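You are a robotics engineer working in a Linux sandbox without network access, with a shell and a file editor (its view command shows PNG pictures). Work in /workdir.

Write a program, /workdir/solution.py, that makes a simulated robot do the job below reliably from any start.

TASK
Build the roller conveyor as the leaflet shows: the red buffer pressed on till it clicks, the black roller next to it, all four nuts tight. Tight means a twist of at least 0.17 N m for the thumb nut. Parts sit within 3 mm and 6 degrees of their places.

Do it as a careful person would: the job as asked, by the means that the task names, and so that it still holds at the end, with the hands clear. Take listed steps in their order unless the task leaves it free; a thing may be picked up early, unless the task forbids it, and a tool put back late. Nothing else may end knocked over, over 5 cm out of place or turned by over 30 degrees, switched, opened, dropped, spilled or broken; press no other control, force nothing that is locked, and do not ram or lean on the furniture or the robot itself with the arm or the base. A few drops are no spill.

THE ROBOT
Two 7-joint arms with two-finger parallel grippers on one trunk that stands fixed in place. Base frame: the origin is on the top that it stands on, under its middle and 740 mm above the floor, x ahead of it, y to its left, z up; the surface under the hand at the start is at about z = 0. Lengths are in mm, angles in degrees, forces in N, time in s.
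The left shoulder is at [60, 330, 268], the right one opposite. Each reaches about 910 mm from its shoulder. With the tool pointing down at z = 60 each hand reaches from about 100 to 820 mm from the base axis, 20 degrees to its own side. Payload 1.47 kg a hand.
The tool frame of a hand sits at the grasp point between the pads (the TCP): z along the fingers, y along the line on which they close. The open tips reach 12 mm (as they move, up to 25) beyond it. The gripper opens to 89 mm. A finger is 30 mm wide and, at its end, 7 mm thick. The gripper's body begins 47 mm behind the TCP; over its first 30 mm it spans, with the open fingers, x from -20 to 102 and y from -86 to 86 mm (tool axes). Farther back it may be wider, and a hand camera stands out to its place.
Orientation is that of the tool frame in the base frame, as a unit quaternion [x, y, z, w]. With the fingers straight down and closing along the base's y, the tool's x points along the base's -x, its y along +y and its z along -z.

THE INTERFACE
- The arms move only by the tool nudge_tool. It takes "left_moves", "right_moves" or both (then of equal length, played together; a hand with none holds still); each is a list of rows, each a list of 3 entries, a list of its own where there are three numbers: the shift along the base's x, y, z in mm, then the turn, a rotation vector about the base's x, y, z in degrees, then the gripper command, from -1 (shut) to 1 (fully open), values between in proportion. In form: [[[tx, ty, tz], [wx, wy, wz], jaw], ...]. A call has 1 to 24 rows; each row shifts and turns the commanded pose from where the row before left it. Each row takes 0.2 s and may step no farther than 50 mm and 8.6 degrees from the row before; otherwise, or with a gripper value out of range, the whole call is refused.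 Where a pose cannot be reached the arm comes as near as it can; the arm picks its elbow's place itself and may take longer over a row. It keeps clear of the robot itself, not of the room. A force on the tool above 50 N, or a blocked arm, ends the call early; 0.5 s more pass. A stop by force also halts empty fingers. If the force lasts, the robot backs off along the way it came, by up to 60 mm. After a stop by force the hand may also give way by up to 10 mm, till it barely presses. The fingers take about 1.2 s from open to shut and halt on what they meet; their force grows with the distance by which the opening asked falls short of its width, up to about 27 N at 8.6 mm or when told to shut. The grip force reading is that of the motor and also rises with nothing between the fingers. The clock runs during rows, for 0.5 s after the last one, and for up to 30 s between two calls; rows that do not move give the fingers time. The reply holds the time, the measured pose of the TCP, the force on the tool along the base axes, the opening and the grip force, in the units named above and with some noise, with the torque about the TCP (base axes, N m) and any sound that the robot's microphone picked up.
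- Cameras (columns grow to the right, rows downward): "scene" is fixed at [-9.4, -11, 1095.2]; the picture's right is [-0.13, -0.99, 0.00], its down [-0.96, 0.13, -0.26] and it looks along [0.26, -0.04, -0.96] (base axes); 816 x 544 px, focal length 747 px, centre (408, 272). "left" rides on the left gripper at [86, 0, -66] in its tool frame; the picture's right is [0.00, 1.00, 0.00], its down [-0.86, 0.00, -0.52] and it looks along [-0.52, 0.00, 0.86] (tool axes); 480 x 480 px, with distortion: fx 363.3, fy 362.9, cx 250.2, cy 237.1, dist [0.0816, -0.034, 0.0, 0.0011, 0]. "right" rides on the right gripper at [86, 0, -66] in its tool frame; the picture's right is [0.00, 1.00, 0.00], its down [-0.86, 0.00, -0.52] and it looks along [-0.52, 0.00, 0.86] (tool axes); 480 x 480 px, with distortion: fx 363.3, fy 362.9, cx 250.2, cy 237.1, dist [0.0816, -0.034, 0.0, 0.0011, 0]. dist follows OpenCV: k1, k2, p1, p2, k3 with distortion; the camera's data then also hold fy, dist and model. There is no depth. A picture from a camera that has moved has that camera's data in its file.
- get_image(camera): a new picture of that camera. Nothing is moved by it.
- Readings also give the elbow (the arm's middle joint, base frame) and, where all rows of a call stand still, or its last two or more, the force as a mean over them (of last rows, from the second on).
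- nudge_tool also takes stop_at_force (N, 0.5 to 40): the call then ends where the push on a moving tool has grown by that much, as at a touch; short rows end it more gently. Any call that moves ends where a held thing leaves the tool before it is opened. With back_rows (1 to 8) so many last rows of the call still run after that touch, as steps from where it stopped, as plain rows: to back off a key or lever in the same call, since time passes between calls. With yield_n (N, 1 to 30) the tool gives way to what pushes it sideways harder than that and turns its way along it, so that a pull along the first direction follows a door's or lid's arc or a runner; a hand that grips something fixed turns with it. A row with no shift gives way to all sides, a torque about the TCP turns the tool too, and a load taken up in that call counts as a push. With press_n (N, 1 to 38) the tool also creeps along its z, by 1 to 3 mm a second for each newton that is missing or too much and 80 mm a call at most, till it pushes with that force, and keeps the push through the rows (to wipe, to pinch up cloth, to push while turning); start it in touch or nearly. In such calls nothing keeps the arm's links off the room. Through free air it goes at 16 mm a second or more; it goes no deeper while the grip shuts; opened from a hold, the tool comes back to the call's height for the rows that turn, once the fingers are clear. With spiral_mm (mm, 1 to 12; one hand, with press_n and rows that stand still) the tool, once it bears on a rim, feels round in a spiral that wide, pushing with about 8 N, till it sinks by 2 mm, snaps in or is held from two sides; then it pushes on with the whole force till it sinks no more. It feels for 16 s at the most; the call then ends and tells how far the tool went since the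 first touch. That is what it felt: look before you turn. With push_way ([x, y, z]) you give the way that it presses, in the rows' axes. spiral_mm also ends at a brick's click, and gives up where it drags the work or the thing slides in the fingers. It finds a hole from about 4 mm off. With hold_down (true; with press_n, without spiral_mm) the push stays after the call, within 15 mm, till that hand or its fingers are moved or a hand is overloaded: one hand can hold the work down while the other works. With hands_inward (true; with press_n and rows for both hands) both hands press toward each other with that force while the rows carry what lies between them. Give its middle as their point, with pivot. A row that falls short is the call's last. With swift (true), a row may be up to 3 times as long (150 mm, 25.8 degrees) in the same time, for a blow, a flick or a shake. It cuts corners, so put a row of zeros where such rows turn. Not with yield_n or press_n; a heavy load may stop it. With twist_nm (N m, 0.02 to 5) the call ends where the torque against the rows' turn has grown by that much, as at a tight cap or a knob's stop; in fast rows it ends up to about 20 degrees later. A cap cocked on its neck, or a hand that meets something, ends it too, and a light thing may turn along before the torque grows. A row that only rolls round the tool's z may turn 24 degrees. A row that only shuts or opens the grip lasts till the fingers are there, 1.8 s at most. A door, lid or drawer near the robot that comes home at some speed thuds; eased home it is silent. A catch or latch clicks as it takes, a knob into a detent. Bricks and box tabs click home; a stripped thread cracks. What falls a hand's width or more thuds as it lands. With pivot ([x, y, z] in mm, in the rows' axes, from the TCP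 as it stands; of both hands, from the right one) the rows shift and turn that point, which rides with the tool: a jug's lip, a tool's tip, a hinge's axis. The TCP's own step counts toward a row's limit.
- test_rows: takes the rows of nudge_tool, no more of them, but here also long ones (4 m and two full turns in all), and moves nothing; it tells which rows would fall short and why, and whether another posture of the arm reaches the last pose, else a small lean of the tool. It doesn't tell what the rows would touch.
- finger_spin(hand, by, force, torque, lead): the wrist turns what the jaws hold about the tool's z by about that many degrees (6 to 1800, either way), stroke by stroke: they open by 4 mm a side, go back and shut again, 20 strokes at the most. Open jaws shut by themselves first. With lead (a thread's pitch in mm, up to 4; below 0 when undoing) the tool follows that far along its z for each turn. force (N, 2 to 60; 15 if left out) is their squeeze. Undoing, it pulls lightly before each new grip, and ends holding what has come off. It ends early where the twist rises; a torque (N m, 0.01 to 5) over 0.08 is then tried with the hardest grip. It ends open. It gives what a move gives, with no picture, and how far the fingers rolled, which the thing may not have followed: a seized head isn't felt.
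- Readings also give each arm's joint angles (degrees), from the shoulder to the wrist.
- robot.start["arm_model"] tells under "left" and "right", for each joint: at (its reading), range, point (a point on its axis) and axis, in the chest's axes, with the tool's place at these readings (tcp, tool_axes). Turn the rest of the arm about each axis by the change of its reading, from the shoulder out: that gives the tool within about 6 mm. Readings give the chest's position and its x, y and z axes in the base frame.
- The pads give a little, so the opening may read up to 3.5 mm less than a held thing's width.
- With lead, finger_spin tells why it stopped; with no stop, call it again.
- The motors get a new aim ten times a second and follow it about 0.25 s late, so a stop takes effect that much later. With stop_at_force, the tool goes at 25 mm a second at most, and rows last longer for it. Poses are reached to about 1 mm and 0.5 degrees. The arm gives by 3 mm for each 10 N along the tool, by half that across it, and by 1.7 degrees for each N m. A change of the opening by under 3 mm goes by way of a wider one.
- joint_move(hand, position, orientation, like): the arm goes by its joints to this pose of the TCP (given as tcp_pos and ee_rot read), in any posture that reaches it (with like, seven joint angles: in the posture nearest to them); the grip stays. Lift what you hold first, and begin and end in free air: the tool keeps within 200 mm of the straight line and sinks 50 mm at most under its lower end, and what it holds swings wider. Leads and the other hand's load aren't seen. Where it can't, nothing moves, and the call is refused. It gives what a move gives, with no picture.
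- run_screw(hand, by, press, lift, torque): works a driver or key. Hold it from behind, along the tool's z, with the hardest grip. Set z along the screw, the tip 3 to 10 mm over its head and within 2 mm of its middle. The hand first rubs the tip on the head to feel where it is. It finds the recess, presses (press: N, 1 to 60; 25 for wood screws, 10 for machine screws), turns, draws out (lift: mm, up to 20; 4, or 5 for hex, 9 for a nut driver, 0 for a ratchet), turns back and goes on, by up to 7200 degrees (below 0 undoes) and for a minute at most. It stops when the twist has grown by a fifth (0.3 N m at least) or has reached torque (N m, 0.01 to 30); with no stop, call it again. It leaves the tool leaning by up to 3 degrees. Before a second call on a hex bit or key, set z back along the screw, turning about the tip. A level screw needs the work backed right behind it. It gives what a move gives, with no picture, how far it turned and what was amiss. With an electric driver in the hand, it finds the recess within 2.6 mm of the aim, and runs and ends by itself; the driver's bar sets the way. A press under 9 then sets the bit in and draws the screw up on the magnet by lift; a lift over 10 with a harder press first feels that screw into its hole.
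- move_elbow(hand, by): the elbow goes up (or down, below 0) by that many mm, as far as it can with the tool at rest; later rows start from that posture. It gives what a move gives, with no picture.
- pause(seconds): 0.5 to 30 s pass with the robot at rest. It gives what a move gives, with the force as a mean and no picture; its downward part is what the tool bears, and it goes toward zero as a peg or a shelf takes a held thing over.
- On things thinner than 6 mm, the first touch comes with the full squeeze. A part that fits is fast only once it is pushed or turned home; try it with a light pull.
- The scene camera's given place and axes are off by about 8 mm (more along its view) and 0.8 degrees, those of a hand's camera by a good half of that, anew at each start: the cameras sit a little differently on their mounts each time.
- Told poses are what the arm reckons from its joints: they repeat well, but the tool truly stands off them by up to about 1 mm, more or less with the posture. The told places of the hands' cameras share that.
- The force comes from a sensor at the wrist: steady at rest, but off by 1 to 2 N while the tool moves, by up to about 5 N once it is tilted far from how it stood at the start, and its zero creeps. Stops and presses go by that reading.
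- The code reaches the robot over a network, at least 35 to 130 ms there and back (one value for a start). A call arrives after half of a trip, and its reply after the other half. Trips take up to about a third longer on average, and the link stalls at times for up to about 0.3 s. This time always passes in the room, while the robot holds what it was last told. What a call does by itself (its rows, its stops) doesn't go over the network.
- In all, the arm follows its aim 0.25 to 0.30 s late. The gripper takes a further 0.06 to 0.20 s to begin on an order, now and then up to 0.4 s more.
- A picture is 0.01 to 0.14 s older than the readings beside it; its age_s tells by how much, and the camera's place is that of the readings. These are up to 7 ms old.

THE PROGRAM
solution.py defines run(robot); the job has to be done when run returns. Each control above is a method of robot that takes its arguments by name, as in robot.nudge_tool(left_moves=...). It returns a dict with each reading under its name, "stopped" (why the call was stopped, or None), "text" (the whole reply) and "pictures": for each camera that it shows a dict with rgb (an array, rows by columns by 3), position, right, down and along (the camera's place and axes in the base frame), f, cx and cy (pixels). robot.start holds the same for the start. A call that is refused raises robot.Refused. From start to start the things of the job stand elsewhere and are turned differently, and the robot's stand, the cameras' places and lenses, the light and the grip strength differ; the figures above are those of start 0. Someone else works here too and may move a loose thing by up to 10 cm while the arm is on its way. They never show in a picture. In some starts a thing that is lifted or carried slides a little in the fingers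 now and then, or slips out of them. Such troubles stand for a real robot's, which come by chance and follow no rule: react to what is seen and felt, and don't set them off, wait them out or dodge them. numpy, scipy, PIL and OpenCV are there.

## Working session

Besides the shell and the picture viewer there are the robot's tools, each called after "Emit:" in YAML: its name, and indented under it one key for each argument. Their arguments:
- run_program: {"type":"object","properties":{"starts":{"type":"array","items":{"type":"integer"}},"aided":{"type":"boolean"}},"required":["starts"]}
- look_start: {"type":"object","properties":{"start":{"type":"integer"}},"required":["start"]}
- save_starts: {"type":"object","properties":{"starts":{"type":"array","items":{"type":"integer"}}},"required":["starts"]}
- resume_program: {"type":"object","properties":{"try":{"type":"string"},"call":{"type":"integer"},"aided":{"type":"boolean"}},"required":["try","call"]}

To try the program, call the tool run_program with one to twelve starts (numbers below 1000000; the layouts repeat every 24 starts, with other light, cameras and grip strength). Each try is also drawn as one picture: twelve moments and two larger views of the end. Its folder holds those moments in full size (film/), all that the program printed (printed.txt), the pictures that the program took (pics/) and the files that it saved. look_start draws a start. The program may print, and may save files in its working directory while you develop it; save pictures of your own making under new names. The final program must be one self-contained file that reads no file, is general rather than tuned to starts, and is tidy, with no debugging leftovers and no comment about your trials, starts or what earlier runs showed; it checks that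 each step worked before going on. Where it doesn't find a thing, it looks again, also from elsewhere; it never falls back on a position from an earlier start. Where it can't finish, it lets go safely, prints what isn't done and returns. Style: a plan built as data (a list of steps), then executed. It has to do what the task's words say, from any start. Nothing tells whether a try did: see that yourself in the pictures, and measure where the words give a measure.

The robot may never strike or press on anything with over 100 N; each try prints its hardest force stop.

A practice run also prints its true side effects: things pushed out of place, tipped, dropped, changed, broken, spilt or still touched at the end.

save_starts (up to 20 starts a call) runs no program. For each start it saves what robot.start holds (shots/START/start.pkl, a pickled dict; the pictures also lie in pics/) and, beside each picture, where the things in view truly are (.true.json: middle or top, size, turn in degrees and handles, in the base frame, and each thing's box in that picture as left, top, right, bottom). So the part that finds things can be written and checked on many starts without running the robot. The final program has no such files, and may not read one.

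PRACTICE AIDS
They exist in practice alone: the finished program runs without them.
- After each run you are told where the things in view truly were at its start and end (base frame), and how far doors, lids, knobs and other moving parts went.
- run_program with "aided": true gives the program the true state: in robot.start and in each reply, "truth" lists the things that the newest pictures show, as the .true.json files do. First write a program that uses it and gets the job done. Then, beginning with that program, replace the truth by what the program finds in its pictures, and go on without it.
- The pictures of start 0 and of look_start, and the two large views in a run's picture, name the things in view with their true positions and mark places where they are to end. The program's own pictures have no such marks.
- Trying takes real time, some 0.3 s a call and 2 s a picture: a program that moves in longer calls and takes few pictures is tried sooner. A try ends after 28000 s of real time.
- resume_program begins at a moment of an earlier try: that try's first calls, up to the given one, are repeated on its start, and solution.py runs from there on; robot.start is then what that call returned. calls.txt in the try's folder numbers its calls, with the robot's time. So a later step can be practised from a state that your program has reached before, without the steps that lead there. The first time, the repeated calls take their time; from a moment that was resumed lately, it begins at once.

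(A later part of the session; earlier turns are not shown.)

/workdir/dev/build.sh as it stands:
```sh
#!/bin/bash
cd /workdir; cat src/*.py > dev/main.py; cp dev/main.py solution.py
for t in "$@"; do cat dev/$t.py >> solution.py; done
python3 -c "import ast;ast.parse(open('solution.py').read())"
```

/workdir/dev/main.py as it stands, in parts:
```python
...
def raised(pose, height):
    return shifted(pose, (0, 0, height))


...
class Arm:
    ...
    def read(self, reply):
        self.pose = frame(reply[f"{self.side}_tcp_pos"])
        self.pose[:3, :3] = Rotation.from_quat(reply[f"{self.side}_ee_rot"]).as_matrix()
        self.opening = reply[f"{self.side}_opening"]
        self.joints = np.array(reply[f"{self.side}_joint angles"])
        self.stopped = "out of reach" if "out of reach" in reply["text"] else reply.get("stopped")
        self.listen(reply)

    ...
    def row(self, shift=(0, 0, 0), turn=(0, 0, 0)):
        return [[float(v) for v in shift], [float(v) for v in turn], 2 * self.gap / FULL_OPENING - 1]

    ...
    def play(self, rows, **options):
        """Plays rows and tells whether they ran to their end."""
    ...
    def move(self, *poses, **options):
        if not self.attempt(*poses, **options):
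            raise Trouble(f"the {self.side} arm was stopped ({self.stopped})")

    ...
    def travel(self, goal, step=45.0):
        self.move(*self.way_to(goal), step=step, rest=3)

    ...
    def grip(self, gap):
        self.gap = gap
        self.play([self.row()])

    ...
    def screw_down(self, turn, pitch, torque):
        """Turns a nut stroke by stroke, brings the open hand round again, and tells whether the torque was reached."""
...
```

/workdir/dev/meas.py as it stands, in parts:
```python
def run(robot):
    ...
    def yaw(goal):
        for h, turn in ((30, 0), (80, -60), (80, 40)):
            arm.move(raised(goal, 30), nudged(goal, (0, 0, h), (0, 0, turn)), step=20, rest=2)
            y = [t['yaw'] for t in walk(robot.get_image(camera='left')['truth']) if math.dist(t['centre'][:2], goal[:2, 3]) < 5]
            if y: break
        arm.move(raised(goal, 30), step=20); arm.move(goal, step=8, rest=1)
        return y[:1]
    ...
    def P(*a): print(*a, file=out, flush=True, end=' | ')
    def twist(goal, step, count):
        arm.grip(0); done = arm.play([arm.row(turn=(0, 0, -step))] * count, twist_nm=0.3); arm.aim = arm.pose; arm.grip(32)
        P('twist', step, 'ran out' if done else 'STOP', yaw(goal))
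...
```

```bash
cd /workdir && for r in 031 032 033; do echo == $r; cat runs/${r}_start107/out.txt | cut -c1-1500 | head -40; echo; done; ls runs/030_start112; tail -40 runs/030_start112/calls.txt | cut -c1-260
```

```text
== 031
NUT [349. 162.] [{'name': 'leg sleeve', 'centre': [348.0, 163.0, 23.0], 'size': [18.0, 18.0, 30.0], 'yaw': -83.0, 'tilt': 0, 'foot_top_z': [8.0, 38.0]}, {'name': 'leg sleeve', 'centre': [256.0, -73.0, 23.0], 'size': [18.0, 18.0, 30.0], 'yaw': -66.0, 'tilt': 0, 'foot_top_z': [8.0, 38.0]}, {'name': 'leg sleeve', 'centre': [256.0, 163.0, 23.0], 'size': [18.0, 18.0, 30.0], 'yaw': -82.0, 'tilt': 0, 'foot_top_z': [8.0, 38.0]}, {'name': 'leg sleeve', 'centre': [348.0, -74.0, 23.0], 'size': [18.0, 18.0, 30.0], 'yaw': -100.0, 'tilt': 0, 'foot_top_z': [8.0, 38.0]}, {'name': 'side rail', 'centre': [256.0, 46.0, 49.0], 'size': [260.0, 16.0, 22.0], 'yaw': -90.0, 'tilt': 0, 'foot_top_z': [38.0, 60.0]}, {'name': 'guide bar', 'centre': [256.0, 45.0, 67.0], 'size': [260.0, 16.0, 14.0], 'yaw': -90.0, 'tilt': 0, 'foot_top_z': [60.0, 74.0]}, {'name': 'side rail', 'centre': [349.0, 46.0, 49.0], 'size': [260.0, 16.0, 22.0], 'yaw': -90.0, 'tilt': 0, 'foot_top_z': [38.0, 60.0]}, {'name': 'guide bar', 'centre': [348.0, 44.0, 67.0], 'size': [260.0, 16.0, 14.0], 'yaw': -90.0, 'tilt': 0, 'foot_top_z': [60.0, 74.0]}, {'name': 'steel roller', 'centre': [302.0, -8.0, 54.0], 'size': [19.0, 106.0, 19.0], 'yaw': -90.0, 'tilt': 0, 'foot_top_z': [44.0, 64.0]}, {'name': 'steel roller', 'centre': [302.0, 28.0, 54.0], 'size': [19.0, 106.0, 19.0], 'yaw': -90.0, 'tilt': 0, 'foot_top_z': [44.0, 64.0]}, {'name': 'steel roller', 'centre': [302.0, 64.0, 54.0], 'size': [19.0, 106.0, 19.0], 'yaw': -90.0, 'tilt': 0, 'foot_
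T 0.14 stopped 14.4 [{'name': 'leg sleeve', 'centre': [348.0, 163.0, 23.0], 'size': [18.0, 18.0, 30.0], 'yaw': -83.0, 'tilt': 0, 'foot_top_z': [8.0, 38.0]}, {'name': 'leg sleeve', 'centre': [256.0, -73.0, 23.0], 'size': [18.0, 18.0, 30.0], 'yaw': -66.0, 'tilt': 0, 'foot_top_z': [8.0, 38.0]}, {'name': 'leg sleeve', 'centre': [256.0, 163.0, 23.0], 'size': [18.0, 18.0, 30.0], 'yaw': -82.0, 'tilt': 0, 'foot_top_z': [8.0, 38.0]}, {'name': 'leg sleeve', 'centre': [348.0, -74.0, 23.0], 'size': [18.0, 18.0, 30.0], 'yaw': -100.0, 'tilt': 0, 'foot_top_z': [8.0, 38.0]}, {'name': 'side rail', 'centre': [256.0, 46.0, 49.0], 'size': [260.0, 16.0, 22.0], 'yaw': -90.0, 'tilt': 0, 'foot_top_z': [38.0, 60.0]}, {'name': 'guide bar', 'centre': [256.0, 45.0, 67.0], 'size': [260.0, 16.0, 14.0], 'yaw': -90.0, 'tilt': 0, 'foot_top_z': [60.0, 74.0]}, {'name': 'side rail', 'centre': [349.0, 46.0, 49.0], 'size': [260.0, 16.0, 22.0], 'yaw': -90.0, 'tilt': 0, 'foot_top_z': [38.0, 60.0]}, {'name': 'guide bar', 'centre': [348.0, 44.0, 67.0], 'size': [260.0, 16.0, 14.0], 'yaw': -90.0, 'tilt': 0, 'foot_top_z': [60.0, 74.0]}, {'name': 'steel roller', 'centre': [302.0, -8.0, 54.0], 'size': [19.0, 106.0, 19.0], 'yaw': -90.0, 'tilt': 0, 'foot_top_z': [44.0, 64.0]}, {'name': 'steel roller', 'centre': [302.0, 28.0, 54.0], 'size': [19.0, 106.0, 19.0], 'yaw': -90.0, 'tilt': 0, 'foot_top_z': [44.0, 64.0]}, {'name': 'steel roller', 'centre': [302.0, 64.0, 54.0], 'size': [19.0, 106.0, 19.0], 'yaw': -90.0, 'tilt': 0, 'f
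T 0.17 ran out 15.5 [{'name': 'leg sleeve', 'centre': [348.0, 163.0, 23.0], 'size': [18.0, 18.0, 30.0], 'yaw': -83.0, 'tilt': 0, 'foot_top_z': [8.0, 38.0]}, {'name': 'leg sleeve', 'centre': [256.0, -73.0, 23.0], 'size': [18.0, 18.0, 30.0], 'yaw': -66.0, 'tilt': 0, 'foot_top_z': [8.0, 38.0]}, {'name': 'leg sleeve', 'centre': [256.0, 163.0, 23.0], 'size': [18.0, 18.0, 30.0], 'yaw': -82.0, 'tilt': 0, 'foot_top_z': [8.0, 38.0]}, {'name': 'leg sleeve', 'centre': [348.0, -74.0, 23.0], 'size': [18.0, 18.0, 30.0], 'yaw': -100.0, 'tilt': 0, 'foot_top_z': [8.0, 38.0]}, {'name': 'side rail', 'centre': [257.0, 46.0, 49.0], 'size': [260.0, 16.0, 22.0], 'yaw': -90.0, 'tilt': 0, 'foot_top_z': [38.0, 60.0]}, {'name': 'guide bar', 'centre': [256.0, 45.0, 67.0], 'size': [260.0, 16.0, 14.0], 'yaw': -90.0, 'tilt': 0, 'foot_top_z': [60.0, 74.0]}, {'name': 'side rail', 'centre': [349.0, 46.0, 49.0], 'size': [260.0, 16.0, 22.0], 'yaw': -90.0, 'tilt': 0, 'foot_top_z': [38.0, 60.0]}, {'name': 'guide bar', 'centre': [348.0, 44.0, 67.0], 'size': [260.0, 16.0, 14.0], 'yaw': -90.0, 'tilt': 0, 'foot_top_z': [60.0, 74.0]}, {'name': 'steel roller', 'centre': [302.0, -8.0, 54.0], 'size': [19.0, 106.0, 19.0], 'yaw': -90.0, 'tilt': 0, 'foot_top_z': [44.0, 64.0]}, {'name': 'steel roller', 'centre': [302.0, 28.0, 54.0], 'size': [19.0, 106.0, 19.0], 'yaw': -90.0, 'tilt': 0, 'foot_top_z': [44.0, 64.0]}, {'name': 'steel roller', 'centre': [302.0, 64.0, 54.0], 'size': [19.0, 106.0, 19.0], 'yaw': -90.0, 'tilt': 0, 'f
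T 0.2 ran out 15.5 [{'name': 'leg sleeve', 'centre': [348.0, 163.0, 23.0], 'size': [18.0, 18.0, 30.0], 'yaw': -83.0, 'tilt': 0, 'foot_top_z': [8.0, 38.0]}, {'name': 'leg sleeve', 'centre': [256.0, -73.0, 23.0], 'size': [18.0, 18.0, 30.0], 'yaw': -66.0, 'tilt': 0, 'foot_top_z': [8.0, 38.0]}, {'name': 'leg sleeve', 'centre': [256.0, 163.0, 23.0], 'size': [18.0, 18.0, 30.0], 'yaw': -82.0, 'tilt': 0, 'foot_top_z': [8.0, 38.0]}, {'name': 'leg sleeve', 'centre': [348.0, -74.0, 23.0], 'size': [18.0, 18.0, 30.0], 'yaw': -100.0, 'tilt': 0, 'foot_top_z': [8.0, 38.0]}, {'name': 'side rail', 'centre': [257.0, 46.0, 49.0], 'size': [260.0, 16.0, 22.0], 'yaw': -90.0, 'tilt': 0, 'foot_top_z': [38.0, 60.0]}, {'name': 'guide bar', 'centre': [256.0, 45.0, 67.0], 'size': [260.0, 16.0, 14.0], 'yaw': -90.0, 'tilt': 0, 'foot_top_z': [60.0, 74.0]}, {'name': 'side rail', 'centre': [349.0, 46.0, 49.0], 'size': [260.0, 16.0, 22.0], 'yaw': -90.0, 'tilt': 0, 'foot_top_z': [38.0, 60.0]}, {'name': 'guide bar', 'centre': [348.0, 44.0, 67.0], 'size': [260.0, 16.0, 14.0], 'yaw': -90.0, 'tilt': 0, 'foot_top_z': [60.0, 74.0]}, {'name': 'steel roller', 'centre': [302.0, -8.0, 54.0], 'size': [19.0, 106.0, 19.0], 'yaw': -90.0, 'tilt': 0, 'foot_top_z': [44.0, 64.0]}, {'name': 'steel roller', 'centre': [302.0, 28.0, 54.0], 'size': [19.0, 106.0, 19.0], 'yaw': -90.0, 'tilt': 0, 'foot_top_z': [44.0, 64.0]}, {'name': 'steel roller', 'centre': [302.0, 64.0, 54.0], 'size': [19.0, 106.0, 19.0], 'yaw': -90.0, 'tilt': 0, 'fo
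T 0.23 ran out 15.5 [{'name': 'leg sleeve', 'centre': [348.0, 163.0, 23.0], 'size': [18.0, 18.0, 30.0], 'yaw': -83.0, 'tilt': 0, 'foot_top_z': [8.0, 38.0]}, {'name': 'leg sleeve', 'centre': [256.0, -73.0, 23.0], 'size': [18.0, 18.0, 30.0], 'yaw': -66.0, 'tilt': 0, 'foot_top_z': [8.0, 38.0]}, {'name': 'leg sleeve', 'centre': [256.0, 163.0, 23.0], 'size': [18.0, 18.0, 30.0], 'yaw': -82.0, 'tilt': 0, 'foot_top_z': [8.0, 38.0]}, {'name': 'leg sleeve', 'centre': [348.0, -74.0, 23.0], 'size': [18.0, 18.0, 30.0], 'yaw': -100.0, 'tilt': 0, 'foot_top_z': [8.0, 38.0]}, {'name': 'side rail', 'centre': [257.0, 46.0, 49.0], 'size': [260.0, 16.0, 22.0], 'yaw': -90.0, 'tilt': 0, 'foot_top_z': [38.0, 60.0]}, {'name': 'guide bar', 'centre': [256.0, 45.0, 67.0], 'size': [260.0, 16.0, 14.0], 'yaw': -90.0, 'tilt': 0, 'foot_top_z': [60.0, 74.0]}, {'name': 'side rail', 'centre': [349.0, 46.0, 49.0], 'size': [260.0, 16.0, 22.0], 'yaw': -90.0, 'tilt': 0, 'foot_top_z': [38.0, 60.0]}, {'name': 'guide bar', 'centre': [348.0, 44.0, 67.0], 'size': [260.0, 16.0, 14.0], 'yaw': -90.0, 'tilt': 0, 'foot_top_z': [60.0, 74.0]}, {'name': 'steel roller', 'centre': [302.0, -8.0, 54.0], 'size': [19.0, 106.0, 19.0], 'yaw': -90.0, 'tilt': 0, 'foot_top_z': [44.0, 64.0]}, {'name': 'steel roller', 'centre': [302.0, 28.0, 54.0], 'size': [19.0, 106.0, 19.0], 'yaw': -90.0, 'tilt': 0, 'foot_top_z': [44.0, 64.0]}, {'name': 'steel roller', 'centre': [302.0, 64.0, 54.0], 'size': [19.0, 106.0, 19.0], 'yaw': -90.0, 'tilt': 0, 'f
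T 0.26 ran out 15.8 [{'name': 'leg sleeve', 'centre': [348.0, 163.0, 23.0], 'size': [18.0, 18.0, 30.0], 'yaw': -83.0, 'tilt': 0, 'foot_top_z': [8.0, 38.0]}, {'name': 'leg sleeve', 'centre': [256.0, -73.0, 23.0], 'size': [18.0, 18.0, 30.0], 'yaw': -66.0, 'tilt': 0, 'foot_top_z': [8.0, 38.0]}, {'name': 'leg sleeve', 'centre': [256.0, 163.0, 23.0], 'size': [18.0, 18.0, 30.0], 'yaw': -82.0, 'tilt': 0, 'foot_top_z': [8.0, 38.0]}, {'name': 'leg sleeve', 'centre': [348.0, -74.0, 23.0], 'size': [18.0, 18.0, 30.0], 'yaw': -100.0, 'tilt': 0, 'foot_top_z': [8.0, 38.0]}, {'name': 'side rail', 'centre': [257.0, 46.0, 49.0], 'size': [260.0, 16.0, 22.0], 'yaw': -90.0, 'tilt': 0, 'foot_top_z': [38.0, 60.0]}, {'name': 'guide bar', 'centre': [256.0, 45.0, 67.0], 'size': [260.0, 16.0, 14.0], 'yaw': -90.0, 'tilt': 0, 'foot_top_z': [60.0, 74.0]}, {'name': 'side rail', 'centre': [349.0, 46.0, 49.0], 'size': [260.0, 16.0, 22.0], 'yaw': -90.0, 'tilt': 0, 'foot_top_z': [38.0, 60.0]}, {'name': 'guide bar', 'centre': [348.0, 44.0, 67.0], 'size': [260.0, 16.0, 14.0], 'yaw': -90.0, 'tilt': 0, 'foot_top_z': [60.0, 74.0]}, {'name': 'steel roller', 'centre': [302.0, -8.0, 54.0], 'size': [19.0, 106.0, 19.0], 'yaw': -90.0, 'tilt': 0, 'foot_top_z': [44.0, 64.0]}, {'name': 'steel roller', 'centre': [302.0, 28.0, 54.0], 'size': [19.0, 106.0, 19.0], 'yaw': -90.0, 'tilt': 0, 'foot_top_z': [44.0, 64.0]}, {'name': 'steel roller', 'centre': [302.0, 64.0, 54.0], 'size': [19.0, 106.0, 19.0], 'yaw': -90.0, 'tilt': 0, 'f
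T 0.29 ran out 15.9 [{'name': 'leg sleeve', 'centre': [348.0, 163.0, 23.0], 'size': [18.0, 18.0, 30.0], 'yaw': -83.0, 'tilt': 0, 'foot_top_z': [8.0, 38.0]}, {'name': 'leg sleeve', 'centre': [256.0, -73.0, 23.0], 'size': [18.0, 18.0, 30.0], 'yaw': -66.0, 'tilt': 0, 'foot_top_z': [8.0, 38.0]}, {'name': 'leg sleeve', 'centre': [256.0, 163.0, 23.0], 'size': [18.0, 18.0, 30.0], 'yaw': -82.0, 'tilt': 0, 'foot_top_z': [8.0, 38.0]}, {'name': 'leg sleeve', 'centre': [348.0, -74.0, 23.0], 'size': [18.0, 18.0, 30.0], 'yaw': -100.0, 'tilt': 0, 'foot_top_z': [8.0, 38.0]}, {'name': 'side rail', 'centre': [257.0, 46.0, 49.0], 'size': [260.0, 16.0, 22.0], 'yaw': -90.0, 'tilt': 0, 'foot_top_z': [38.0, 60.0]}, {'name': 'guide bar', 'centre': [256.0, 45.0, 67.0], 'size': [260.0, 16.0, 14.0], 'yaw': -90.0, 'tilt': 0, 'foot_top_z': [60.0, 74.0]}, {'name': 'side rail', 'centre': [349.0, 46.0, 49.0], 'size': [260.0, 16.0, 22.0], 'yaw': -90.0, 'tilt': 0, 'foot_top_z': [38.0, 60.0]}, {'name': 'guide bar', 'centre': [348.0, 44.0, 67.0], 'size': [260.0, 16.0, 14.0], 'yaw': -90.0, 'tilt': 0, 'foot_top_z': [60.0, 74.0]}, {'name': 'steel roller', 'centre': [302.0, -8.0, 54.0], 'size': [19.0, 106.0, 19.0], 'yaw': -90.0, 'tilt': 0, 'foot_top_z': [44.0, 64.0]}, {'name': 'steel roller', 'centre': [302.0, 28.0, 54.0], 'size': [19.0, 106.0, 19.0], 'yaw': -90.0, 'tilt': 0, 'foot_top_z': [44.0, 64.0]}, {'name': 'steel roller', 'centre': [302.0, 64.0, 54.0], 'size': [19.0, 106.0, 19.0], 'yaw': -90.0, 'tilt': 0, 'f
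NUT [348. -74.] [{'name': 'leg sleeve', 'centre': [348.0, 163.0, 23.0], 'size': [18.0, 18.0, 30.0], 'yaw': -83.0, 'tilt': 0, 'foot_top_z': [8.0, 38.0]}, {'name': 'leg sleeve', 'centre': [256.0, -73.0, 23.0], 'size': [18.0, 18.0, 30.0], 'yaw': -66.0, 'tilt': 0, 'foot_top_z': [8.0, 38.0]}, {'name': 'leg sleeve', 'centre': [256.0, 163.0, 23.0], 'size': [18.0, 18.0, 30.0], 'yaw': -82.0, 'tilt': 0, 'foot_top_z': [8.0, 38.0]}, {'name': 'leg sleeve', 'centre': [348.0, -74.0, 23.0], 'size': [18.0, 18.0, 30.0], 'yaw': -100.0, 'tilt': 0, 'foot_top_z': [8.0, 38.0]}, {'name': 'side rail', 'centre': [257.0, 46.0, 49.0], 'size': [260.0, 16.0, 22.0], 'yaw': -90.0, 'tilt': 0, 'foot_top_z': [38.0, 60.0]}, {'name': 'guide bar', 'centre': [256.0, 45.0, 67.0], 'size': [260.0, 16.0, 14.0], 'yaw': -90.0, 'tilt': 0, 'foot_top_z': [60.0, 74.0]}, {'name': 'side rail', 'centre': [349.0, 46.0, 49.0], 'size': [260.0, 16.0, 22.0], 'yaw': -90.0, 'tilt': 0, 'foot_top_z': [38.0, 60.0]}, {'name': 'guide bar', 'centre': [348.0, 44.0, 67.0], 'size': [260.0, 16.0, 14.0], 'yaw': -90.0, 'tilt': 0, 'foot_top_z': [60.0, 74.0]}, {'name': 'steel roller', 'centre': [302.0, -8.0, 54.0], 'size': [19.0, 106.0, 19.0], 'yaw': -90.0, 'tilt': 0, 'foot_top_z': [44.0, 64.0]}, {'name': 'steel roller', 'centre': [302.0, 28.0, 54.0], 'size': [19.0, 106.0, 19.0], 'yaw': -90.0, 'tilt': 0, 'foot_top_z': [44.0, 64.0]}, {'name': 'steel roller', 'centre': [302.0, 64.0, 54.0], 'size': [19.0, 106.0, 19.0], 'yaw': -90.0, 'tilt': 0, 'foot_
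T 0.14 stopped 0.1 [{'name': 'leg sleeve', 'centre': [348.0, 163.0, 23.0], 'size': [18.0, 18.0, 30.0], 'yaw': -83.0, 'tilt': 0, 'foot_top_z': [8.0, 38.0]}, {'name': 'leg sleeve', 'centre': [256.0, -73.0, 23.0], 'size': [18.0, 18.0, 30.0], 'yaw': -66.0, 'tilt': 0, 'foot_top_z': [8.0, 38.0]}, {'name': 'leg sleeve', 'centre': [256.0, 163.0, 23.0], 'size': [18.0, 18.0, 30.0], 'yaw': -82.0, 'tilt': 0, 'foot_top_z': [8.0, 38.0]}, {'name': 'leg sleeve', 'centre': [348.0, -74.0, 23.0], 'size': [18.0, 18.0, 30.0], 'yaw': -100.0, 'tilt': 0, 'foot_top_z': [8.0, 38.0]}, {'name': 'side rail', 'centre': [257.0, 46.0, 49.0], 'size': [260.0, 16.0, 22.0], 'yaw': -90.0, 'tilt': 0, 'foot_top_z': [38.0, 60.0]}, {'name': 'guide bar', 'centre': [256.0, 45.0, 67.0], 'size': [260.0, 16.0, 14.0], 'yaw': -90.0, 'tilt': 0, 'foot_top_z': [60.0, 74.0]}, {'name': 'side rail', 'centre': [349.0, 46.0, 49.0], 'size': [260.0, 16.0, 22.0], 'yaw': -90.0, 'tilt': 0, 'foot_top_z': [38.0, 60.0]}, {'name': 'guide bar', 'centre': [348.0, 44.0, 67.0], 'size': [260.0, 16.0, 14.0], 'yaw': -90.0, 'tilt': 0, 'foot_top_z': [60.0, 74.0]}, {'name': 'steel roller', 'centre': [302.0, -8.0, 54.0], 'size': [19.0, 106.0, 19.0], 'yaw': -90.0, 'tilt': 0, 'foot_top_z': [44.0, 64.0]}, {'name': 'steel roller', 'centre': [302.0, 28.0, 54.0], 'size': [19.0, 106.0, 19.0], 'yaw': -90.0, 'tilt': 0, 'foot_top_z': [44.0, 64.0]}, {'name': 'steel roller', 'centre': [302.0, 64.0, 54.0], 'size': [19.0, 106.0, 19.0], 'yaw': -90.0, 'tilt': 0, 'fo
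T 0.17 ran out 15.8 [{'name': 'leg sleeve', 'centre': [348.0, 163.0, 23.0], 'size': [18.0, 18.0, 30.0], 'yaw': -83.0, 'tilt': 0, 'foot_top_z': [8.0, 38.0]}, {'name': 'leg sleeve', 'centre': [256.0, -73.0, 23.0], 'size': [18.0, 18.0, 30.0], 'yaw': -66.0, 'tilt': 0, 'foot_top_z': [8.0, 38.0]}, {'name': 'leg sleeve', 'centre': [256.0, 163.0, 23.0], 'size': [18.0, 18.0, 30.0], 'yaw': -82.0, 'tilt': 0, 'foot_top_z': [8.0, 38.0]}, {'name': 'leg sleeve', 'centre': [348.0, -74.0, 23.0], 'size': [18.0, 18.0, 30.0], 'yaw': -100.0, 'tilt': 0, 'foot_top_z': [8.0, 38.0]}, {'name': 'side rail', 'centre': [257.0, 46.0, 49.0], 'size': [260.0, 16.0, 22.0], 'yaw': -90.0, 'tilt': 0, 'foot_top_z': [38.0, 60.0]}, {'name': 'guide bar', 'centre': [256.0, 45.0, 67.0], 'size': [260.0, 16.0, 14.0], 'yaw': -90.0, 'tilt': 0, 'foot_top_z': [60.0, 74.0]}, {'name': 'side rail', 'centre': [349.0, 46.0, 49.0], 'size': [260.0, 16.0, 22.0], 'yaw': -90.0, 'tilt': 0, 'foot_top_z': [38.0, 60.0]}, {'name': 'guide bar', 'centre': [348.0, 44.0, 67.0], 'size': [260.0, 16.0, 14.0], 'yaw': -90.0, 'tilt': 0, 'foot_top_z': [60.0, 74.0]}, {'name': 'steel roller', 'centre': [302.0, -8.0, 54.0], 'size': [19.0, 106.0, 19.0], 'yaw': -90.0, 'tilt': 0, 'foot_top_z': [44.0, 64.0]}, {'name': 'steel roller', 'centre': [302.0, 28.0, 54.0], 'size': [19.0, 106.0, 19.0], 'yaw': -90.0, 'tilt': 0, 'foot_top_z': [44.0, 64.0]}, {'name': 'steel roller', 'centre': [302.0, 64.0, 54.0], 'size': [19.0, 106.0, 19.0], 'yaw': -90.0, 'tilt': 0, 'f
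< truncated lines 12-21 >
...t': 0, 'foot_top_z': [8.0, 38.0]}, {'name': 'side rail', 'centre': [257.0, 46.0, 49.0], 'size': [260.0, 16.0, 22.0], 'yaw': -90.0, 'tilt': 0, 'foot_top_z': [38.0, 60.0]}, {'name': 'guide bar', 'centre': [256.0, 45.0, 67.0], 'size': [260.0, 16.0, 14.0], 'yaw': -90.0, 'tilt': 0, 'foot_top_z': [60.0, 74.0]}, {'name': 'side rail', 'centre': [349.0, 46.0, 49.0], 'size': [260.0, 16.0, 22.0], 'yaw': -90.0, 'tilt': 0, 'foot_top_z': [38.0, 60.0]}, {'name': 'guide bar', 'centre': [348.0, 44.0, 67.0], 'size': [260.0, 16.0, 14.0], 'yaw': -90.0, 'tilt': 0, 'foot_top_z': [60.0, 74.0]}, {'name': 'steel roller', 'centre': [302.0, -8.0, 54.0], 'size': [19.0, 106.0, 19.0], 'yaw': -90.0, 'tilt': 0, 'foot_top_z': [44.0, 64.0]}, {'name': 'steel roller', 'centre': [302.0, 28.0, 54.0], 'size': [19.0, 106.0, 19.0], 'yaw': -90.0, 'tilt': 0, 'foot_top_z': [44.0, 64.0]}, {'name': 'steel roller', 'centre': [302.0, 64.0, 54.0], 'size': [19.0, 106.0, 19.0], 'yaw': -90.0, 'tilt': 0, 'f
T 0.29 ran out 15.5 [{'name': 'leg sleeve', 'centre': [348.0, 163.0, 23.0], 'size': [18.0, 18.0, 30.0], 'yaw': -83.0, 'tilt': 0, 'foot_top_z': [8.0, 38.0]}, {'name': 'leg sleeve', 'centre': [256.0, -73.0, 23.0], 'size': [18.0, 18.0, 30.0], 'yaw': -66.0, 'tilt': 0, 'foot_top_z': [8.0, 38.0]}, {'name': 'leg sleeve', 'centre': [256.0, 163.0, 23.0], 'size': [18.0, 18.0, 30.0], 'yaw': -82.0, 'tilt': 0, 'foot_top_z': [8.0, 38.0]}, {'name': 'leg sleeve', 'centre': [348.0, -74.0, 23.0], 'size': [18.0, 18.0, 30.0], 'yaw': -100.0, 'tilt': 0, 'foot_top_z': [8.0, 38.0]}, {'name': 'side rail', 'centre': [257.0, 46.0, 49.0], 'size': [260.0, 16.0, 22.0], 'yaw': -90.0, 'tilt': 0, 'foot_top_z': [38.0, 60.0]}, {'name': 'guide bar', 'centre': [256.0, 45.0, 67.0], 'size': [260.0, 16.0, 14.0], 'yaw': -90.0, 'tilt':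 0, 'foot_top_z': [60.0, 74.0]}, {'name': 'side rail', 'centre': [349.0, 46.0, 49.0], 'size': [260.0, 16.0, 22.0], 'yaw': -90.0, 'tilt': 0, 'foot_top_z': [38.0, 60.0]}, {'name': 'guide bar', 'centre': [348.0, 44.0, 67.0], 'size': [260.0, 16.0, 14.0], 'yaw': -90.0, 'tilt': 0, 'foot_top_z': [60.0, 74.0]}, {'name': 'steel roller', 'centre': [302.0, -8.0, 54.0], 'size': [19.0, 106.0, 19.0], 'yaw': -90.0, 'tilt': 0, 'foot_top_z': [44.0, 64.0]}, {'name': 'steel roller', 'centre': [302.0, 28.0, 54.0], 'size': [19.0, 106.0, 19.0], 'yaw': -90.0, 'tilt': 0, 'foot_top_z': [44.0, 64.0]}, {'name': 'steel roller', 'centre': [302.0, 64.0, 54.0], 'size': [19.0, 106.0, 19.0], 'yaw': -90.0, 'tilt': 0, 'f
NUT [257. -74.] [{'name': 'leg sleeve', 'centre': [348.0, 163.0, 23.0], 'size': [18.0, 18.0, 30.0], 'yaw': -83.0, 'tilt': 0, 'foot_top_z': [8.0, 38.0]}, {'name': 'leg sleeve', 'centre': [256.0, -73.0, 23.0], 'size': [18.0, 18.0, 30.0], 'yaw': -66.0, 'tilt': 0, 'foot_top_z': [8.0, 38.0]}, {'name': 'leg sleeve', 'centre': [256.0, 163.0, 23.0], 'size': [18.0, 18.0, 30.0], 'yaw': -82.0, 'tilt': 0, 'foot_top_z': [8.0, 38.0]}, {'name': 'leg sleeve', 'centre': [348.0, -74.0, 23.0], 'size': [18.0, 18.0, 30.0], 'yaw': -100.0, 'tilt': 0, 'foot_top_z': [8.0, 38.0]}, {'name': 'side rail', 'centre': [257.0, 46.0, 49.0], 'size': [260.0, 16.0, 22.0], 'yaw': -90.0, 'tilt': 0, 'foot_top_z': [38.0, 60.0]}, {'name': 'guide bar', 'centre': [256.0, 45.0, 67.0], 'size': [260.0, 16.0, 14.0], 'yaw': -90.0, 'tilt': 0, 'foot_top_z': [60.0, 74.0]}, {'name': 'side rail', 'centre': [349.0, 46.0, 49.0], 'size': [260.0, 16.0, 22.0], 'yaw': -90.0, 'tilt': 0, 'foot_top_z': [38.0, 60.0]}, {'name': 'guide bar', 'centre': [348.0, 44.0, 67.0], 'size': [260.0, 16.0, 14.0], 'yaw': -90.0, 'tilt': 0, 'foot_top_z': [60.0, 74.0]},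 {'name': 'steel roller', 'centre': [302.0, -8.0, 54.0], 'size': [19.0, 106.0, 19.0], 'yaw': -90.0, 'tilt': 0, 'foot_top_z': [44.0, 64.0]}, {'name': 'steel roller', 'centre': [302.0, 28.0, 54.0], 'size': [19.0, 106.0, 19.0], 'yaw': -90.0, 'tilt': 0, 'foot_top_z': [44.0, 64.0]}, {'name': 'steel roller', 'centre': [302.0, 64.0, 54.0], 'size': [19.0, 106.0, 19.0], 'yaw': -90.0, 'tilt': 0, 'foot_
T 0.14 ran out 15.5 [{'name': 'leg sleeve', 'centre': [348.0, 163.0, 23.0], 'size': [18.0, 18.0, 30.0], 'yaw': -83.0, 'tilt': 0, 'foot_top_z': [8.0, 38.0]}, {'name': 'leg sleeve', 'centre': [256.0, -73.0, 23.0], 'size': [18.0, 18.0, 30.0], 'yaw': -66.0, 'tilt': 0, 'foot_top_z': [8.0, 38.0]}, {'name': 'leg sleeve', 'centre': [256.0, 163.0, 23.0], 'size': [18.0, 18.0, 30.0], 'yaw': -82.0, 'tilt': 0, 'foot_top_z': [8.0, 38.0]}, {'name': 'leg sleeve', 'centre': [348.0, -74.0, 23.0], 'size': [18.0, 18.0, 30.0], 'yaw': -100.0, 'tilt': 0, 'foot_top_z': [8.0, 38.0]}, {'name': 'side rail', 'centre': [257.0, 46.0, 49.0], 'size': [260.0, 16.0, 22.0], 'yaw': -90.0, 'tilt': 0, 'foot_top_z': [38.0, 60.0]}, {'name': 'guide bar', 'centre': [256.0, 45.0, 67.0], 'size': [260.0, 16.0, 14.0], 'yaw': -90.0, 'tilt': 0, 'foot_top_z': [60.0, 74.0]}, {'name': 'side rail', 'centre': [349.0, 46.0, 49.0], 'size': [260.0, 16.0, 22.0], 'yaw': -90.0, 'tilt': 0, 'foot_top_z': [38.0, 60.0]}, {'name': 'guide bar', 'centre': [348.0, 44.0, 67.0], 'size': [260.0, 16.0, 14.0], 'yaw': -90.0, 'tilt': 0, 'foot_top_z': [60.0, 74.0]}, {'name': 'steel roller', 'centre': [302.0, -8.0, 54.0], 'size': [19.0, 106.0, 19.0], 'yaw': -90.0, 'tilt': 0, 'foot_top_z': [44.0, 64.0]}, {'name': 'steel roller', 'centre': [302.0, 28.0, 54.0], 'size': [19.0, 106.0, 19.0], 'yaw': -90.0, 'tilt': 0, 'foot_top_z': [44.0, 64.0]}, {'name': 'steel roller',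 'centre': [302.0, 64.0, 54.0], 'size': [19.0, 106.0, 19.0], 'yaw': -90.0, 'tilt': 0, 'f
T 0.17 ran out 15.8 [{'name': 'leg sleeve', 'centre': [348.0, 163.0, 23.0], 'size': [18.0, 18.0, 30.0], 'yaw': -83.0, 'tilt': 0, 'foot_top_z': [8.0, 38.0]}, {'name': 'leg sleeve', 'centre': [256.0, -73.0, 23.0], 'size': [18.0, 18.0, 30.0], 'yaw': -66.0, 'tilt': 0, 'foot_top_z': [8.0, 38.0]}, {'name': 'leg sleeve', 'centre': [256.0, 163.0, 23.0], 'size': [18.0, 18.0, 30.0], 'yaw': -82.0, 'tilt': 0, 'foot_top_z': [8.0, 38.0]}, {'name': 'leg sleeve', 'centre': [348.0, -74.0, 23.0], 'size': [18.0, 18.0, 30.0], 'yaw': -100.0, 'tilt': 0, 'foot_top_z': [8.0, 38.0]}, {'name': 'side rail', 'centre': [257.0, 46.0, 49.0], 'size': [260.0, 16.0, 22.0], 'yaw': -90.0, 'tilt': 0, 'foot_top_z': [38.0, 60.0]}, {'name': 'guide bar', 'centre': [256.0, 45.0, 67.0], 'size': [260.0, 16.0, 14.0], 'yaw': -90.0, 'tilt': 0, 'foot_top_z': [60.0, 74.0]}, {'name': 'side rail', 'centre': [349.0, 46.0, 49.0], 'size': [260.0, 16.0, 22.0], 'yaw': -90.0, 'tilt': 0, 'foot_top_z': [38.0, 60.0]}, {'name': 'guide bar', 'centre': [348.0, 44.0, 67.0], 'size': [260.0, 16.0, 14.0], 'yaw': -90.0, 'tilt': 0, 'foot_top_z': [60.0, 74.0]}, {'name': 'steel roller', 'centre': [302.0, -8.0, 54.0], 'size': [19.0, 106.0, 19.0], 'yaw': -90.0, 'tilt': 0, 'foot_top_z': [44.0, 64.0]}, {'name': 'steel roller', 'centre': [302.0, 28.0, 54.0], 'size': [19.0, 106.0, 19.0], 'yaw': -90.0, 'tilt': 0, 'foot_top_z': [44.0, 64.0]}, {'name': 'steel roller', 'centre': [302.0, 64.0, 54.0], 'size': [19.0, 106.0, 19.0], 'yaw': -90.0, 'tilt': 0, 'f
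T 0.2 ran out 15.6 [{'name': 'leg sleeve', 'centre': [348.0, 163.0, 23.0], 'size': [18.0, 18.0, 30.0], 'yaw': -83.0, 'tilt': 0, 'foot_top_z': [8.0, 38.0]}, {'name': 'leg sleeve', 'centre': [256.0, -73.0, 23.0], 'size': [18.0, 18.0, 30.0], 'yaw': -66.0, 'tilt': 0, 'foot_top_z': [8.0, 38.0]}, {'name': 'leg sleeve', 'centre': [256.0, 163.0, 23.0], 'size': [18.0, 18.0, 30.0], 'yaw': -82.0, 'tilt': 0, 'foot_top_z': [8.0, 38.0]}, {'name': 'leg sleeve', 'centre': [348.0, -74.0, 23.0], 'size': [18.0, 18.0, 30.0], 'yaw': -100.0, 'tilt': 0, 'foot_top_z': [8.0, 38.0]}, {'name': 'side rail', 'centre': [257.0, 46.0, 49.0], 'size': [260.0, 16.0, 22.0], 'yaw': -90.0, 'tilt': 0, 'foot_top_z': [38.0, 60.0]}, {'name': 'guide bar', 'centre': [256.0, 45.0, 67.0], 'size': [260.0, 16.0, 14.0], 'yaw': -90.0, 'tilt': 0, 'foot_top_z': [60.0, 74.0]}, {'name': 'side rail', 'centre': [349.0, 46.0, 49.0], 'size': [260.0, 16.0, 22.0], 'yaw': -90.0, 'tilt': 0, 'foot_top_z': [38.0, 60.0]}, {'name': 'guide bar', 'centre': [348.0, 44.0, 67.0], 'size': [260.0, 16.0, 14.0], 'yaw': -90.0, 'tilt': 0, 'foot_top_z': [60.0, 74.0]}, {'name': 'steel roller', 'centre': [302.0, -8.0, 54.0], 'size': [19.0, 106.0, 19.0], 'yaw': -90.0, 'tilt': 0, 'foot_top_z': [44.0, 64.0]}, {'name': 'steel roller', 'centre': [302.0, 28.0, 54.0], 'size': [19.0, 106.0, 19.0], 'yaw': -90.0, 'tilt': 0, 'foot_top_z': [44.0, 64.0]}, {'name': 'steel roller', 'centre': [302.0, 64.0, 54.0], 'size': [19.0, 106.0, 19.0], 'yaw': -90.0, 'tilt': 0, 'fo
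T 0.23 ran out 15.8 [{'name': 'leg sleeve', 'centre': [348.0, 163.0, 23.0], 'size': [18.0, 18.0, 30.0], 'yaw': -83.0, 'tilt': 0, 'foot_top_z': [8.0, 38.0]}, {'name': 'leg sleeve', 'centre': [256.0, -73.0, 23.0], 'size': [18.0, 18.0, 30.0], 'yaw': -66.0, 'tilt': 0, 'foot_top_z': [8.0, 38.0]}, {'name': 'leg sleeve', 'centre': [256.0, 163.0, 23.0], 'size': [18.0, 18.0, 30.0], 'yaw': -82.0, 'tilt': 0, 'foot_top_z': [8.0, 38.0]}, {'name': 'leg sleeve', 'centre': [348.0, -74.0, 23.0], 'size': [18.0, 18.0, 30.0], 'yaw': -100.0, 'tilt': 0, 'foot_top_z': [8.0, 38.0]}, {'name': 'side rail', 'centre': [257.0, 46.0, 49.0], 'size': [260.0, 16.0, 22.0], 'yaw': -90.0, 'tilt': 0, 'foot_top_z': [38.0, 60.0]}, {'name': 'guide bar', 'centre': [256.0, 45.0, 67.0], 'size': [260.0, 16.0, 14.0], 'yaw': -90.0, 'tilt': 0, 'foot_top_z': [60.0, 74.0]}, {'name': 'side rail', 'centre': [349.0, 46.0, 49.0], 'size': [260.0, 16.0, 22.0], 'yaw': -90.0, 'tilt': 0, 'foot_top_z': [38.0, 60.0]}, {'name': 'guide bar', 'centre': [348.0, 44.0, 67.0], 'size': [260.0, 16.0, 14.0], 'yaw': -90.0, 'tilt': 0, 'foot_top_z': [60.0, 74.0]}, {'name': 'steel roller', 'centre': [302.0, -8.0, 54.0], 'size': [19.0, 106.0, 19.0], 'yaw': -90.0, 'tilt': 0, 'foot_top_z': [44.0, 64.0]}, {'name': 'steel roller', 'centre': [302.0, 28.0, 54.0], 'size': [19.0, 106.0, 19.0], 'yaw': -90.0, 'tilt': 0, 'foot_top_z': [44.0, 64.0]}, {'name': 'steel roller', 'centre': [302.0, 64.0, 54.0], 'size': [19.0, 106.0, 19.0], 'yaw': -90.0, 'tilt': 0, 'f
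T 0.26 ran out 15.7 [{'name': 'leg sleeve', 'centre': [348.0, 163.0, 23.0], 'size': [18.0, 18.0, 30.0], 'yaw': -83.0, 'tilt': 0, 'foot_top_z': [8.0, 38.0]}, {'name': 'leg sleeve', 'centre': [256.0, -73.0, 23.0], 'size': [18.0, 18.0, 30.0], 'yaw': -66.0, 'tilt': 0, 'foot_top_z': [8.0, 38.0]}, {'name': 'leg sleeve', 'centre': [256.0, 163.0, 23.0], 'size': [18.0, 18.0, 30.0], 'yaw': -82.0, 'tilt': 0, 'foot_top_z': [8.0, 38.0]}, {'name': 'leg sleeve', 'centre': [348.0, -74.0, 23.0], 'size': [18.0, 18.0, 30.0], 'yaw': -100.0, 'tilt': 0, 'foot_top_z': [8.0, 38.0]}, {'name': 'side rail', 'centre': [257.0, 46.0, 49.0], 'size': [260.0, 16.0, 22.0], 'yaw': -90.0, 'tilt': 0, 'foot_top_z': [38.0, 60.0]}, {'name': 'guide bar', 'centre': [256.0, 45.0, 67.0], 'size': [260.0, 16.0, 14.0], 'yaw': -90.0, 'tilt': 0, 'foot_top_z': [60.0, 74.0]}, {'name': 'side rail', 'centre': [349.0, 46.0, 49.0], 'size': [260.0, 16.0, 22.0], 'yaw': -90.0, 'tilt': 0, 'foot_top_z': [38.0, 60.0]}, {'name': 'guide bar', 'centre': [348.0, 44.0, 67.0], 'size': [260.0, 16.0, 14.0], 'yaw': -90.0, 'tilt': 0, 'foot_top_z': [60.0, 74.0]}, {'name': 'steel roller', 'centre': [302.0, -8.0, 54.0], 'size': [19.0, 106.0, 19.0], 'yaw': -90.0, 'tilt': 0, 'foot_top_z': [44.0, 64.0]}, {'name': 'steel roller', 'centre': [302.0, 28.0, 54.0], 'size': [19.0, 106.0, 19.0], 'yaw': -90.0, 'tilt': 0, 'foot_top_z': [44.0, 64.0]}, {'name': 'steel roller', 'centre': [302.0, 64.0, 54.0], 'size': [19.0, 106.0, 19.0], 'yaw': -90.0, 'tilt': 0, 'f
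T 0.29 ran out 15.6 [{'name': 'leg sleeve', 'centre': [348.0, 163.0, 23.0], 'size': [18.0, 18.0, 30.0], 'yaw': -83.0, 'tilt': 0, 'foot_top_z': [8.0, 38.0]}, {'name': 'leg sleeve', 'centre': [256.0, -73.0, 23.0], 'size': [18.0, 18.0, 30.0], 'yaw': -66.0, 'tilt': 0, 'foot_top_z': [8.0, 38.0]}, {'name': 'leg sleeve', 'centre': [256.0, 163.0, 23.0], 'size': [18.0, 18.0, 30.0], 'yaw': -82.0, 'tilt': 0, 'foot_top_z': [8.0, 38.0]}, {'name': 'leg sleeve', 'centre': [348.0, -74.0, 23.0], 'size': [18.0, 18.0, 30.0], 'yaw': -100.0, 'tilt': 0, 'foot_top_z': [8.0, 38.0]}, {'name': 'side rail', 'centre': [256.0, 46.0, 49.0], 'size': [260.0, 16.0, 22.0], 'yaw': -90.0, 'tilt': 0, 'foot_top_z': [38.0, 60.0]}, {'name': 'guide bar', 'centre': [256.0, 45.0, 67.0], 'size': [260.0, 16.0, 14.0], 'yaw': -90.0, 'tilt': 0, 'foot_top_z': [60.0, 74.0]}, {'name': 'side rail', 'centre': [349.0, 46.0, 49.0], 'size': [260.0, 16.0, 22.0], 'yaw': -90.0, 'tilt': 0, 'foot_top_z': [38.0, 60.0]}, {'name': 'guide bar', 'centre': [348.0, 44.0, 67.0], 'size': [260.0, 16.0, 14.0], 'yaw': -90.0, 'tilt': 0, 'foot_top_z': [60.0, 74.0]}, {'name': 'steel roller', 'centre': [302.0, -8.0, 54.0], 'size': [19.0, 106.0, 19.0], 'yaw': -90.0, 'tilt': 0, 'foot_top_z': [44.0, 64.0]}, {'name': 'steel roller', 'centre': [302.0, 28.0, 54.0], 'size': [19.0, 106.0, 19.0], 'yaw': -90.0, 'tilt': 0, 'foot_top_z': [44.0, 64.0]}, {'name': 'steel roller', 'centre': [302.0, 64.0, 54.0], 'size': [19.0, 106.0, 19.0], 'yaw': -90.0, 'tilt': 0, 'f

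== 032

NUT [257. -74.] left at [-91.0] | grip 21.9 | undone [-37.0] | 0.09 True [-83.0] | 0.13 True [-86.0] | 0.17 True [-90.0] | 0.2 False [-92.0] | 0.23 False [-93.0] | 0.26 False [-94.0] | 0.3 False [-94.0] | 
NUT [257. 162.] left at [-95.0] | grip 22.0 | undone [-36.0] | 0.09 True [-86.0] | 0.13 True [-87.0] | 0.17 True [-94.0] | 0.2 True [-95.0] | 0.23 False [-96.0] | 0.26 False [-97.0] | 0.3 False [-97.0] | 
NUT [348. -74.] left at [-97.0] | grip 21.8 | undone [-36.0] | 0.09 True [-88.0] | 0.13 True [-89.0] | 0.17 True [-93.0] | 0.2 True [-96.0] | 0.23 False [-97.0] | 0.26 False [-98.0] | 0.3 False [-98.0] | 

== 033

NUT [257. -74.] left at [-91.0] | twist 23 ran out [-92.0] | twist 23 ran out [-92.0] | spin False [ 0.6  1.6 -0.6] [-94.0] | 
NUT [257. 162.] left at [-95.0] | spin False [ 0.3  0.9 -0.9] [-95.0] | twist 23 ran out [-96.0] | 
NUT [348. -74.] left at [-97.0] | twist 8 ran out [-97.0] | twist 8 ran out [-98.0] | spin False [-0.5  0.3  0.6] [-99.0] | 

calls.txt
film
film.png
pics
printed.txt
solution.py
621 1651.7 s nudge_tool
622 1692.8 s finger_spin
623 1695.5 s nudge_tool
624 1696.5 s nudge_tool
625 1738.3 s finger_spin
626 1740.9 s nudge_tool
627 1742.0 s nudge_tool
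628 1756.2 s finger_spin
629 1757.6 s nudge_tool
630 1758.7 s nudge_tool
631 1760.0 s nudge_tool
632 1761.8 s nudge_tool
633 1762.8 s nudge_tool
634 1764.5 s nudge_tool
635 1765.9 s nudge_tool
636 1766.0 s get_image
637 1768.8 s nudge_tool
638 1770.8 s nudge_tool
639 1772.3 s nudge_tool
640 1773.5 s nudge_tool
641 1774.6 s nudge_tool
642 1816.3 s finger_spin
643 1818.9 s nudge_tool
644 1820.0 s nudge_tool
645 1861.2 s finger_spin
646 1863.8 s nudge_tool
647 1864.9 s nudge_tool
648 1906.3 s finger_spin
649 1909.0 s nudge_tool
650 1910.0 s nudge_tool
651 1922.7 s finger_spin
652 1924.5 s nudge_tool
653 1925.5 s nudge_tool
654 1927.0 s nudge_tool
655 1929.8 s nudge_tool
656 1930.8 s nudge_tool
657 1932.5 s nudge_tool
658 1934.3 s nudge_tool
659 1934.4 s get_image
660 1938.8 s nudge_tool
```

```bash
cd /workdir && cp dev/meas.py dev/meas_033.py && python3 - <<'E'
s=open('dev/meas.py').read()
i=s.index("    def twist(goal, step, count):")
s=s[:i]+'''    class Spy:
        def __getattr__(self, name):
            def call(**k):
                if name == 'finger_spin': k.update(extra)
                r = getattr(robot, name)(**k)
                if name == 'finger_spin': texts.append(r['text']); clock.append(r['clock'])
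                return r
            return call
    extra, texts, clock = {}, [], []
    arm.robot = Spy()
    def undo(goal):
        for _ in range(2):
            arm.grip(0); arm.play([arm.row(turn=(0, 0, 5))] * 8 + [arm.row()] * 2); arm.aim = arm.pose; arm.grip(32); arm.move(goal, step=5, rest=1)
        P('undone', yaw(goal))
    def spin(goal, by, torque, **k):
        extra.clear(); extra.update(k)
        tight = arm.screw_down(by, 1.0, torque); P('spin', by, torque, k, tight, (arm.pose - goal)[:3, 3].round(1), yaw(goal))
    for goal, acts in zip(goals[-4:][::-1], (((720, {}), (720, dict(force=60))), ((720, dict(force=60)), (720, {})), ((240, {}), (240, {}), (240, {})))):
        arm.gap = 32
        arm.travel(raised(goal, 30)); P('\\nNUT', goal[:2, 3].round(), 'left at', yaw(goal))
        undo(goal); spin(goal, 720, 0.18)
        for by, k in acts: spin(goal, by, 0.3, **k)
    open('texts.txt', 'w').write('\\n=====\\n'.join(texts))
'''
open('dev/meas.py','w').write(s)
E
dev/build.sh meas
```

```text
(no output)
```

Emit:
resume_program:
  try: "029_start107"
  call: 480
  aided: true

```text
start 107: the program ran to its end; ended at 1824 s after 111 calls; force stops 0; side effects: none; picture: runs/034_start107/film.png
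truly, at the start (base frame, mm): leg sleeve middle [245.0, 286.0, 24.0], turned -78.0 degrees; leg sleeve middle [274.0, 399.0, 24.0], turned -78.0 degrees; leg sleeve middle [285.0, 348.0, 24.0], turned -78.0 degrees; leg sleeve middle [296.0, 297.0, 24.0], turned -78.0 degrees; side rail middle [395.0, -156.0, 11.0], turned -94.0 degrees; guide bar middle [400.0, 120.0, 7.0], turned -84.0 degrees; side rail middle [459.0, -77.0, 11.0], turned -95.0 degrees; guide bar middle [472.0, 261.0, 7.0], turned -89.0 degrees; steel roller middle [195.0, -152.0, 18.0], turned -68.0 degrees; steel roller middle [211.0, -191.0, 18.0], turned -68.0 degrees; steel roller middle [243.0, -268.0, 18.0], turned -68.0 degrees; steel roller middle [259.0, -307.0, 18.0], turned -68.0 degrees; steel roller middle [275.0, -346.0, 18.0], turned -68.0 degrees; brake roller middle [227.0, -230.0, 18.0], turned -68.0 degrees; thumb nut middle [183.0, 326.0, 17.0], turned -78.0 degrees; thumb nut middle [194.0, 275.0, 17.0], turned -78.0 degrees
truly, at the end (base frame, mm): leg sleeve middle [256.0, -73.0, 23.0], turned -66.0 degrees; leg sleeve middle [348.0, -74.0, 23.0], turned -100.0 degrees; side rail middle [257.0, 46.0, 49.0], turned -90.0 degrees; guide bar middle [256.0, 45.0, 67.0], turned -90.0 degrees; side rail middle [349.0, 46.0, 49.0], turned -90.0 degrees; guide bar middle [348.0, 44.0, 67.0], turned -90.0 degrees; steel roller middle [302.0, -8.0, 54.0], turned -90.0 degrees; steel roller middle [301.0, 28.0, 54.0], turned -90.0 degrees; steel roller middle [302.0, 64.0, 54.0], turned -90.0 degrees; steel roller middle [301.0, 100.0, 54.0], turned -90.0 degrees; steel roller middle [301.0, 136.0, 54.0], turned -90.0 degrees; brake roller middle [302.0, -44.0, 54.0], turned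 -90.0 degrees; thumb nut middle [348.0, -73.0, 82.0], turned -99.0 degrees; thumb nut middle [256.0, -73.0, 82.0], turned -93.0 degrees; end buffer middle [302.0, -77.0, 66.0], turned -75.0 degrees; roller cradle middle [235.0, -249.0, 12.0], turned -68.0 degrees
```

```bash
cd /workdir && cp final_029.py solution.py; cat runs/034_start107/out.txt | cut -c1-700; echo; grep -i -o "finger.\{0,260\}" runs/034_start107/texts.txt | grep -v "finger_force" | cut -c1-300 | head -20; head -c 900 runs/034_start107/texts.txt
```

```text
NUT [257. -74.] left at [-91.0] | undone [-34.0] | spin 720 0.18 {} True [-0.   0.1 -0.5] [-92.0] | spin 720 0.3 {} False [-0.3  0.4 -1.4] [-91.0] | spin 720 0.3 {'force': 60} False [-1.3  0.8 -0.9] [-93.0] | 
NUT [257. 162.] left at [-95.0] | undone [-33.0] | spin 720 0.18 {} True [-0.3  1.  -1. ] [-97.0] | spin 720 0.3 {'force': 60} False [-0.6  0.8 -1.1] [-99.0] | spin 720 0.3 {} False [ 0.3  1.9 -4. ] [-95.0] | 
NUT [348. -74.] left at [-96.0] | undone [-27.0] | spin 720 0.18 {} True [ 0.1 -0.2 -0.3] [-96.0] | spin 240 0.3 {} False [ 0.2  1.1 -0.1] [-97.0] | spin 240 0.3 {} False [-0.4  0.3  0. ] [-98.0] | spin 240 0.3 {} False [0.4 0.2 0.7] [-99.0] | 

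fingers rolled: 63.0
fingers rolled: 293.0
fingers rolled: 720.0
fingers rolled: 264.0
fingers rolled: 720.0
fingers rolled: 631.0
fingers rolled: 63.0
fingers rolled: 240.0
fingers rolled: 240.0
fingers rolled: 240.0
clock: 1408.1
left_tcp_pos: [256.6, -74.2, 103.7]
left_ee_rot: [-0.576, 0.817, 0.001, -0.001]
left_contact_force: [0.1, 0.6, -0.5]
left_mean force: [0.12, 0.33, -0.56]
left_moment: [-0.08, 0.03, 0.01]
left_opening: 36.4
left_finger_force: 0.1
left_joint angles: [25.3, 8.8, 39.1, 131.0, -7.9, 42.6, -39.8]
left_elbow: [123.1, 263.9, 551.0]
right_tcp_pos: [249.2, -559.3, 279.9]
right_ee_rot: [0.967, 0.256, 0.0, -0.001]
right_contact_force: [-0.3, 0.9, -0.1]
right_mean force: [-0.38, 0.63, -0.26]
right_moment: [-0.11, -0.04, 0.04]
right_opening: 23.2
right_finger_force: 0.2
right_joint angles: [43.6, -83.3, -45.7, 133.6, -51.6, 115.0, -21.0]
right_elbow: [-122.0, -555.1, 339.2]
chest position: [0.0, -0.0, 268.0]
chest axes: [[1.0, 0.0, 0.0], [0.0, 1.0, 0.0], [0.0, 0.0, 1.0]]
fingers rolled: 63.0
strokes: 3
stopped: the twist at the wrist rose to the torque asked for
=====
clock: 1443.7
left_
```

```bash
cd /workdir && python3 - <<'E'
s=open('dev/meas.py').read()
old=s[s.index("    for goal, acts in zip("):s.index("        arm.gap = 32\n")]
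s=s.replace(old,"    for goal, acts in zip(goals[-4:][::-1], [((240, dict(force=60)),) * 3] * 3):\n").replace("spin(goal, by, 0.3, **k)","spin(goal, by, 0.25, **k)")
open('dev/meas.py','w').write(s)
E
dev/build.sh meas
```

```text
(no output)
```

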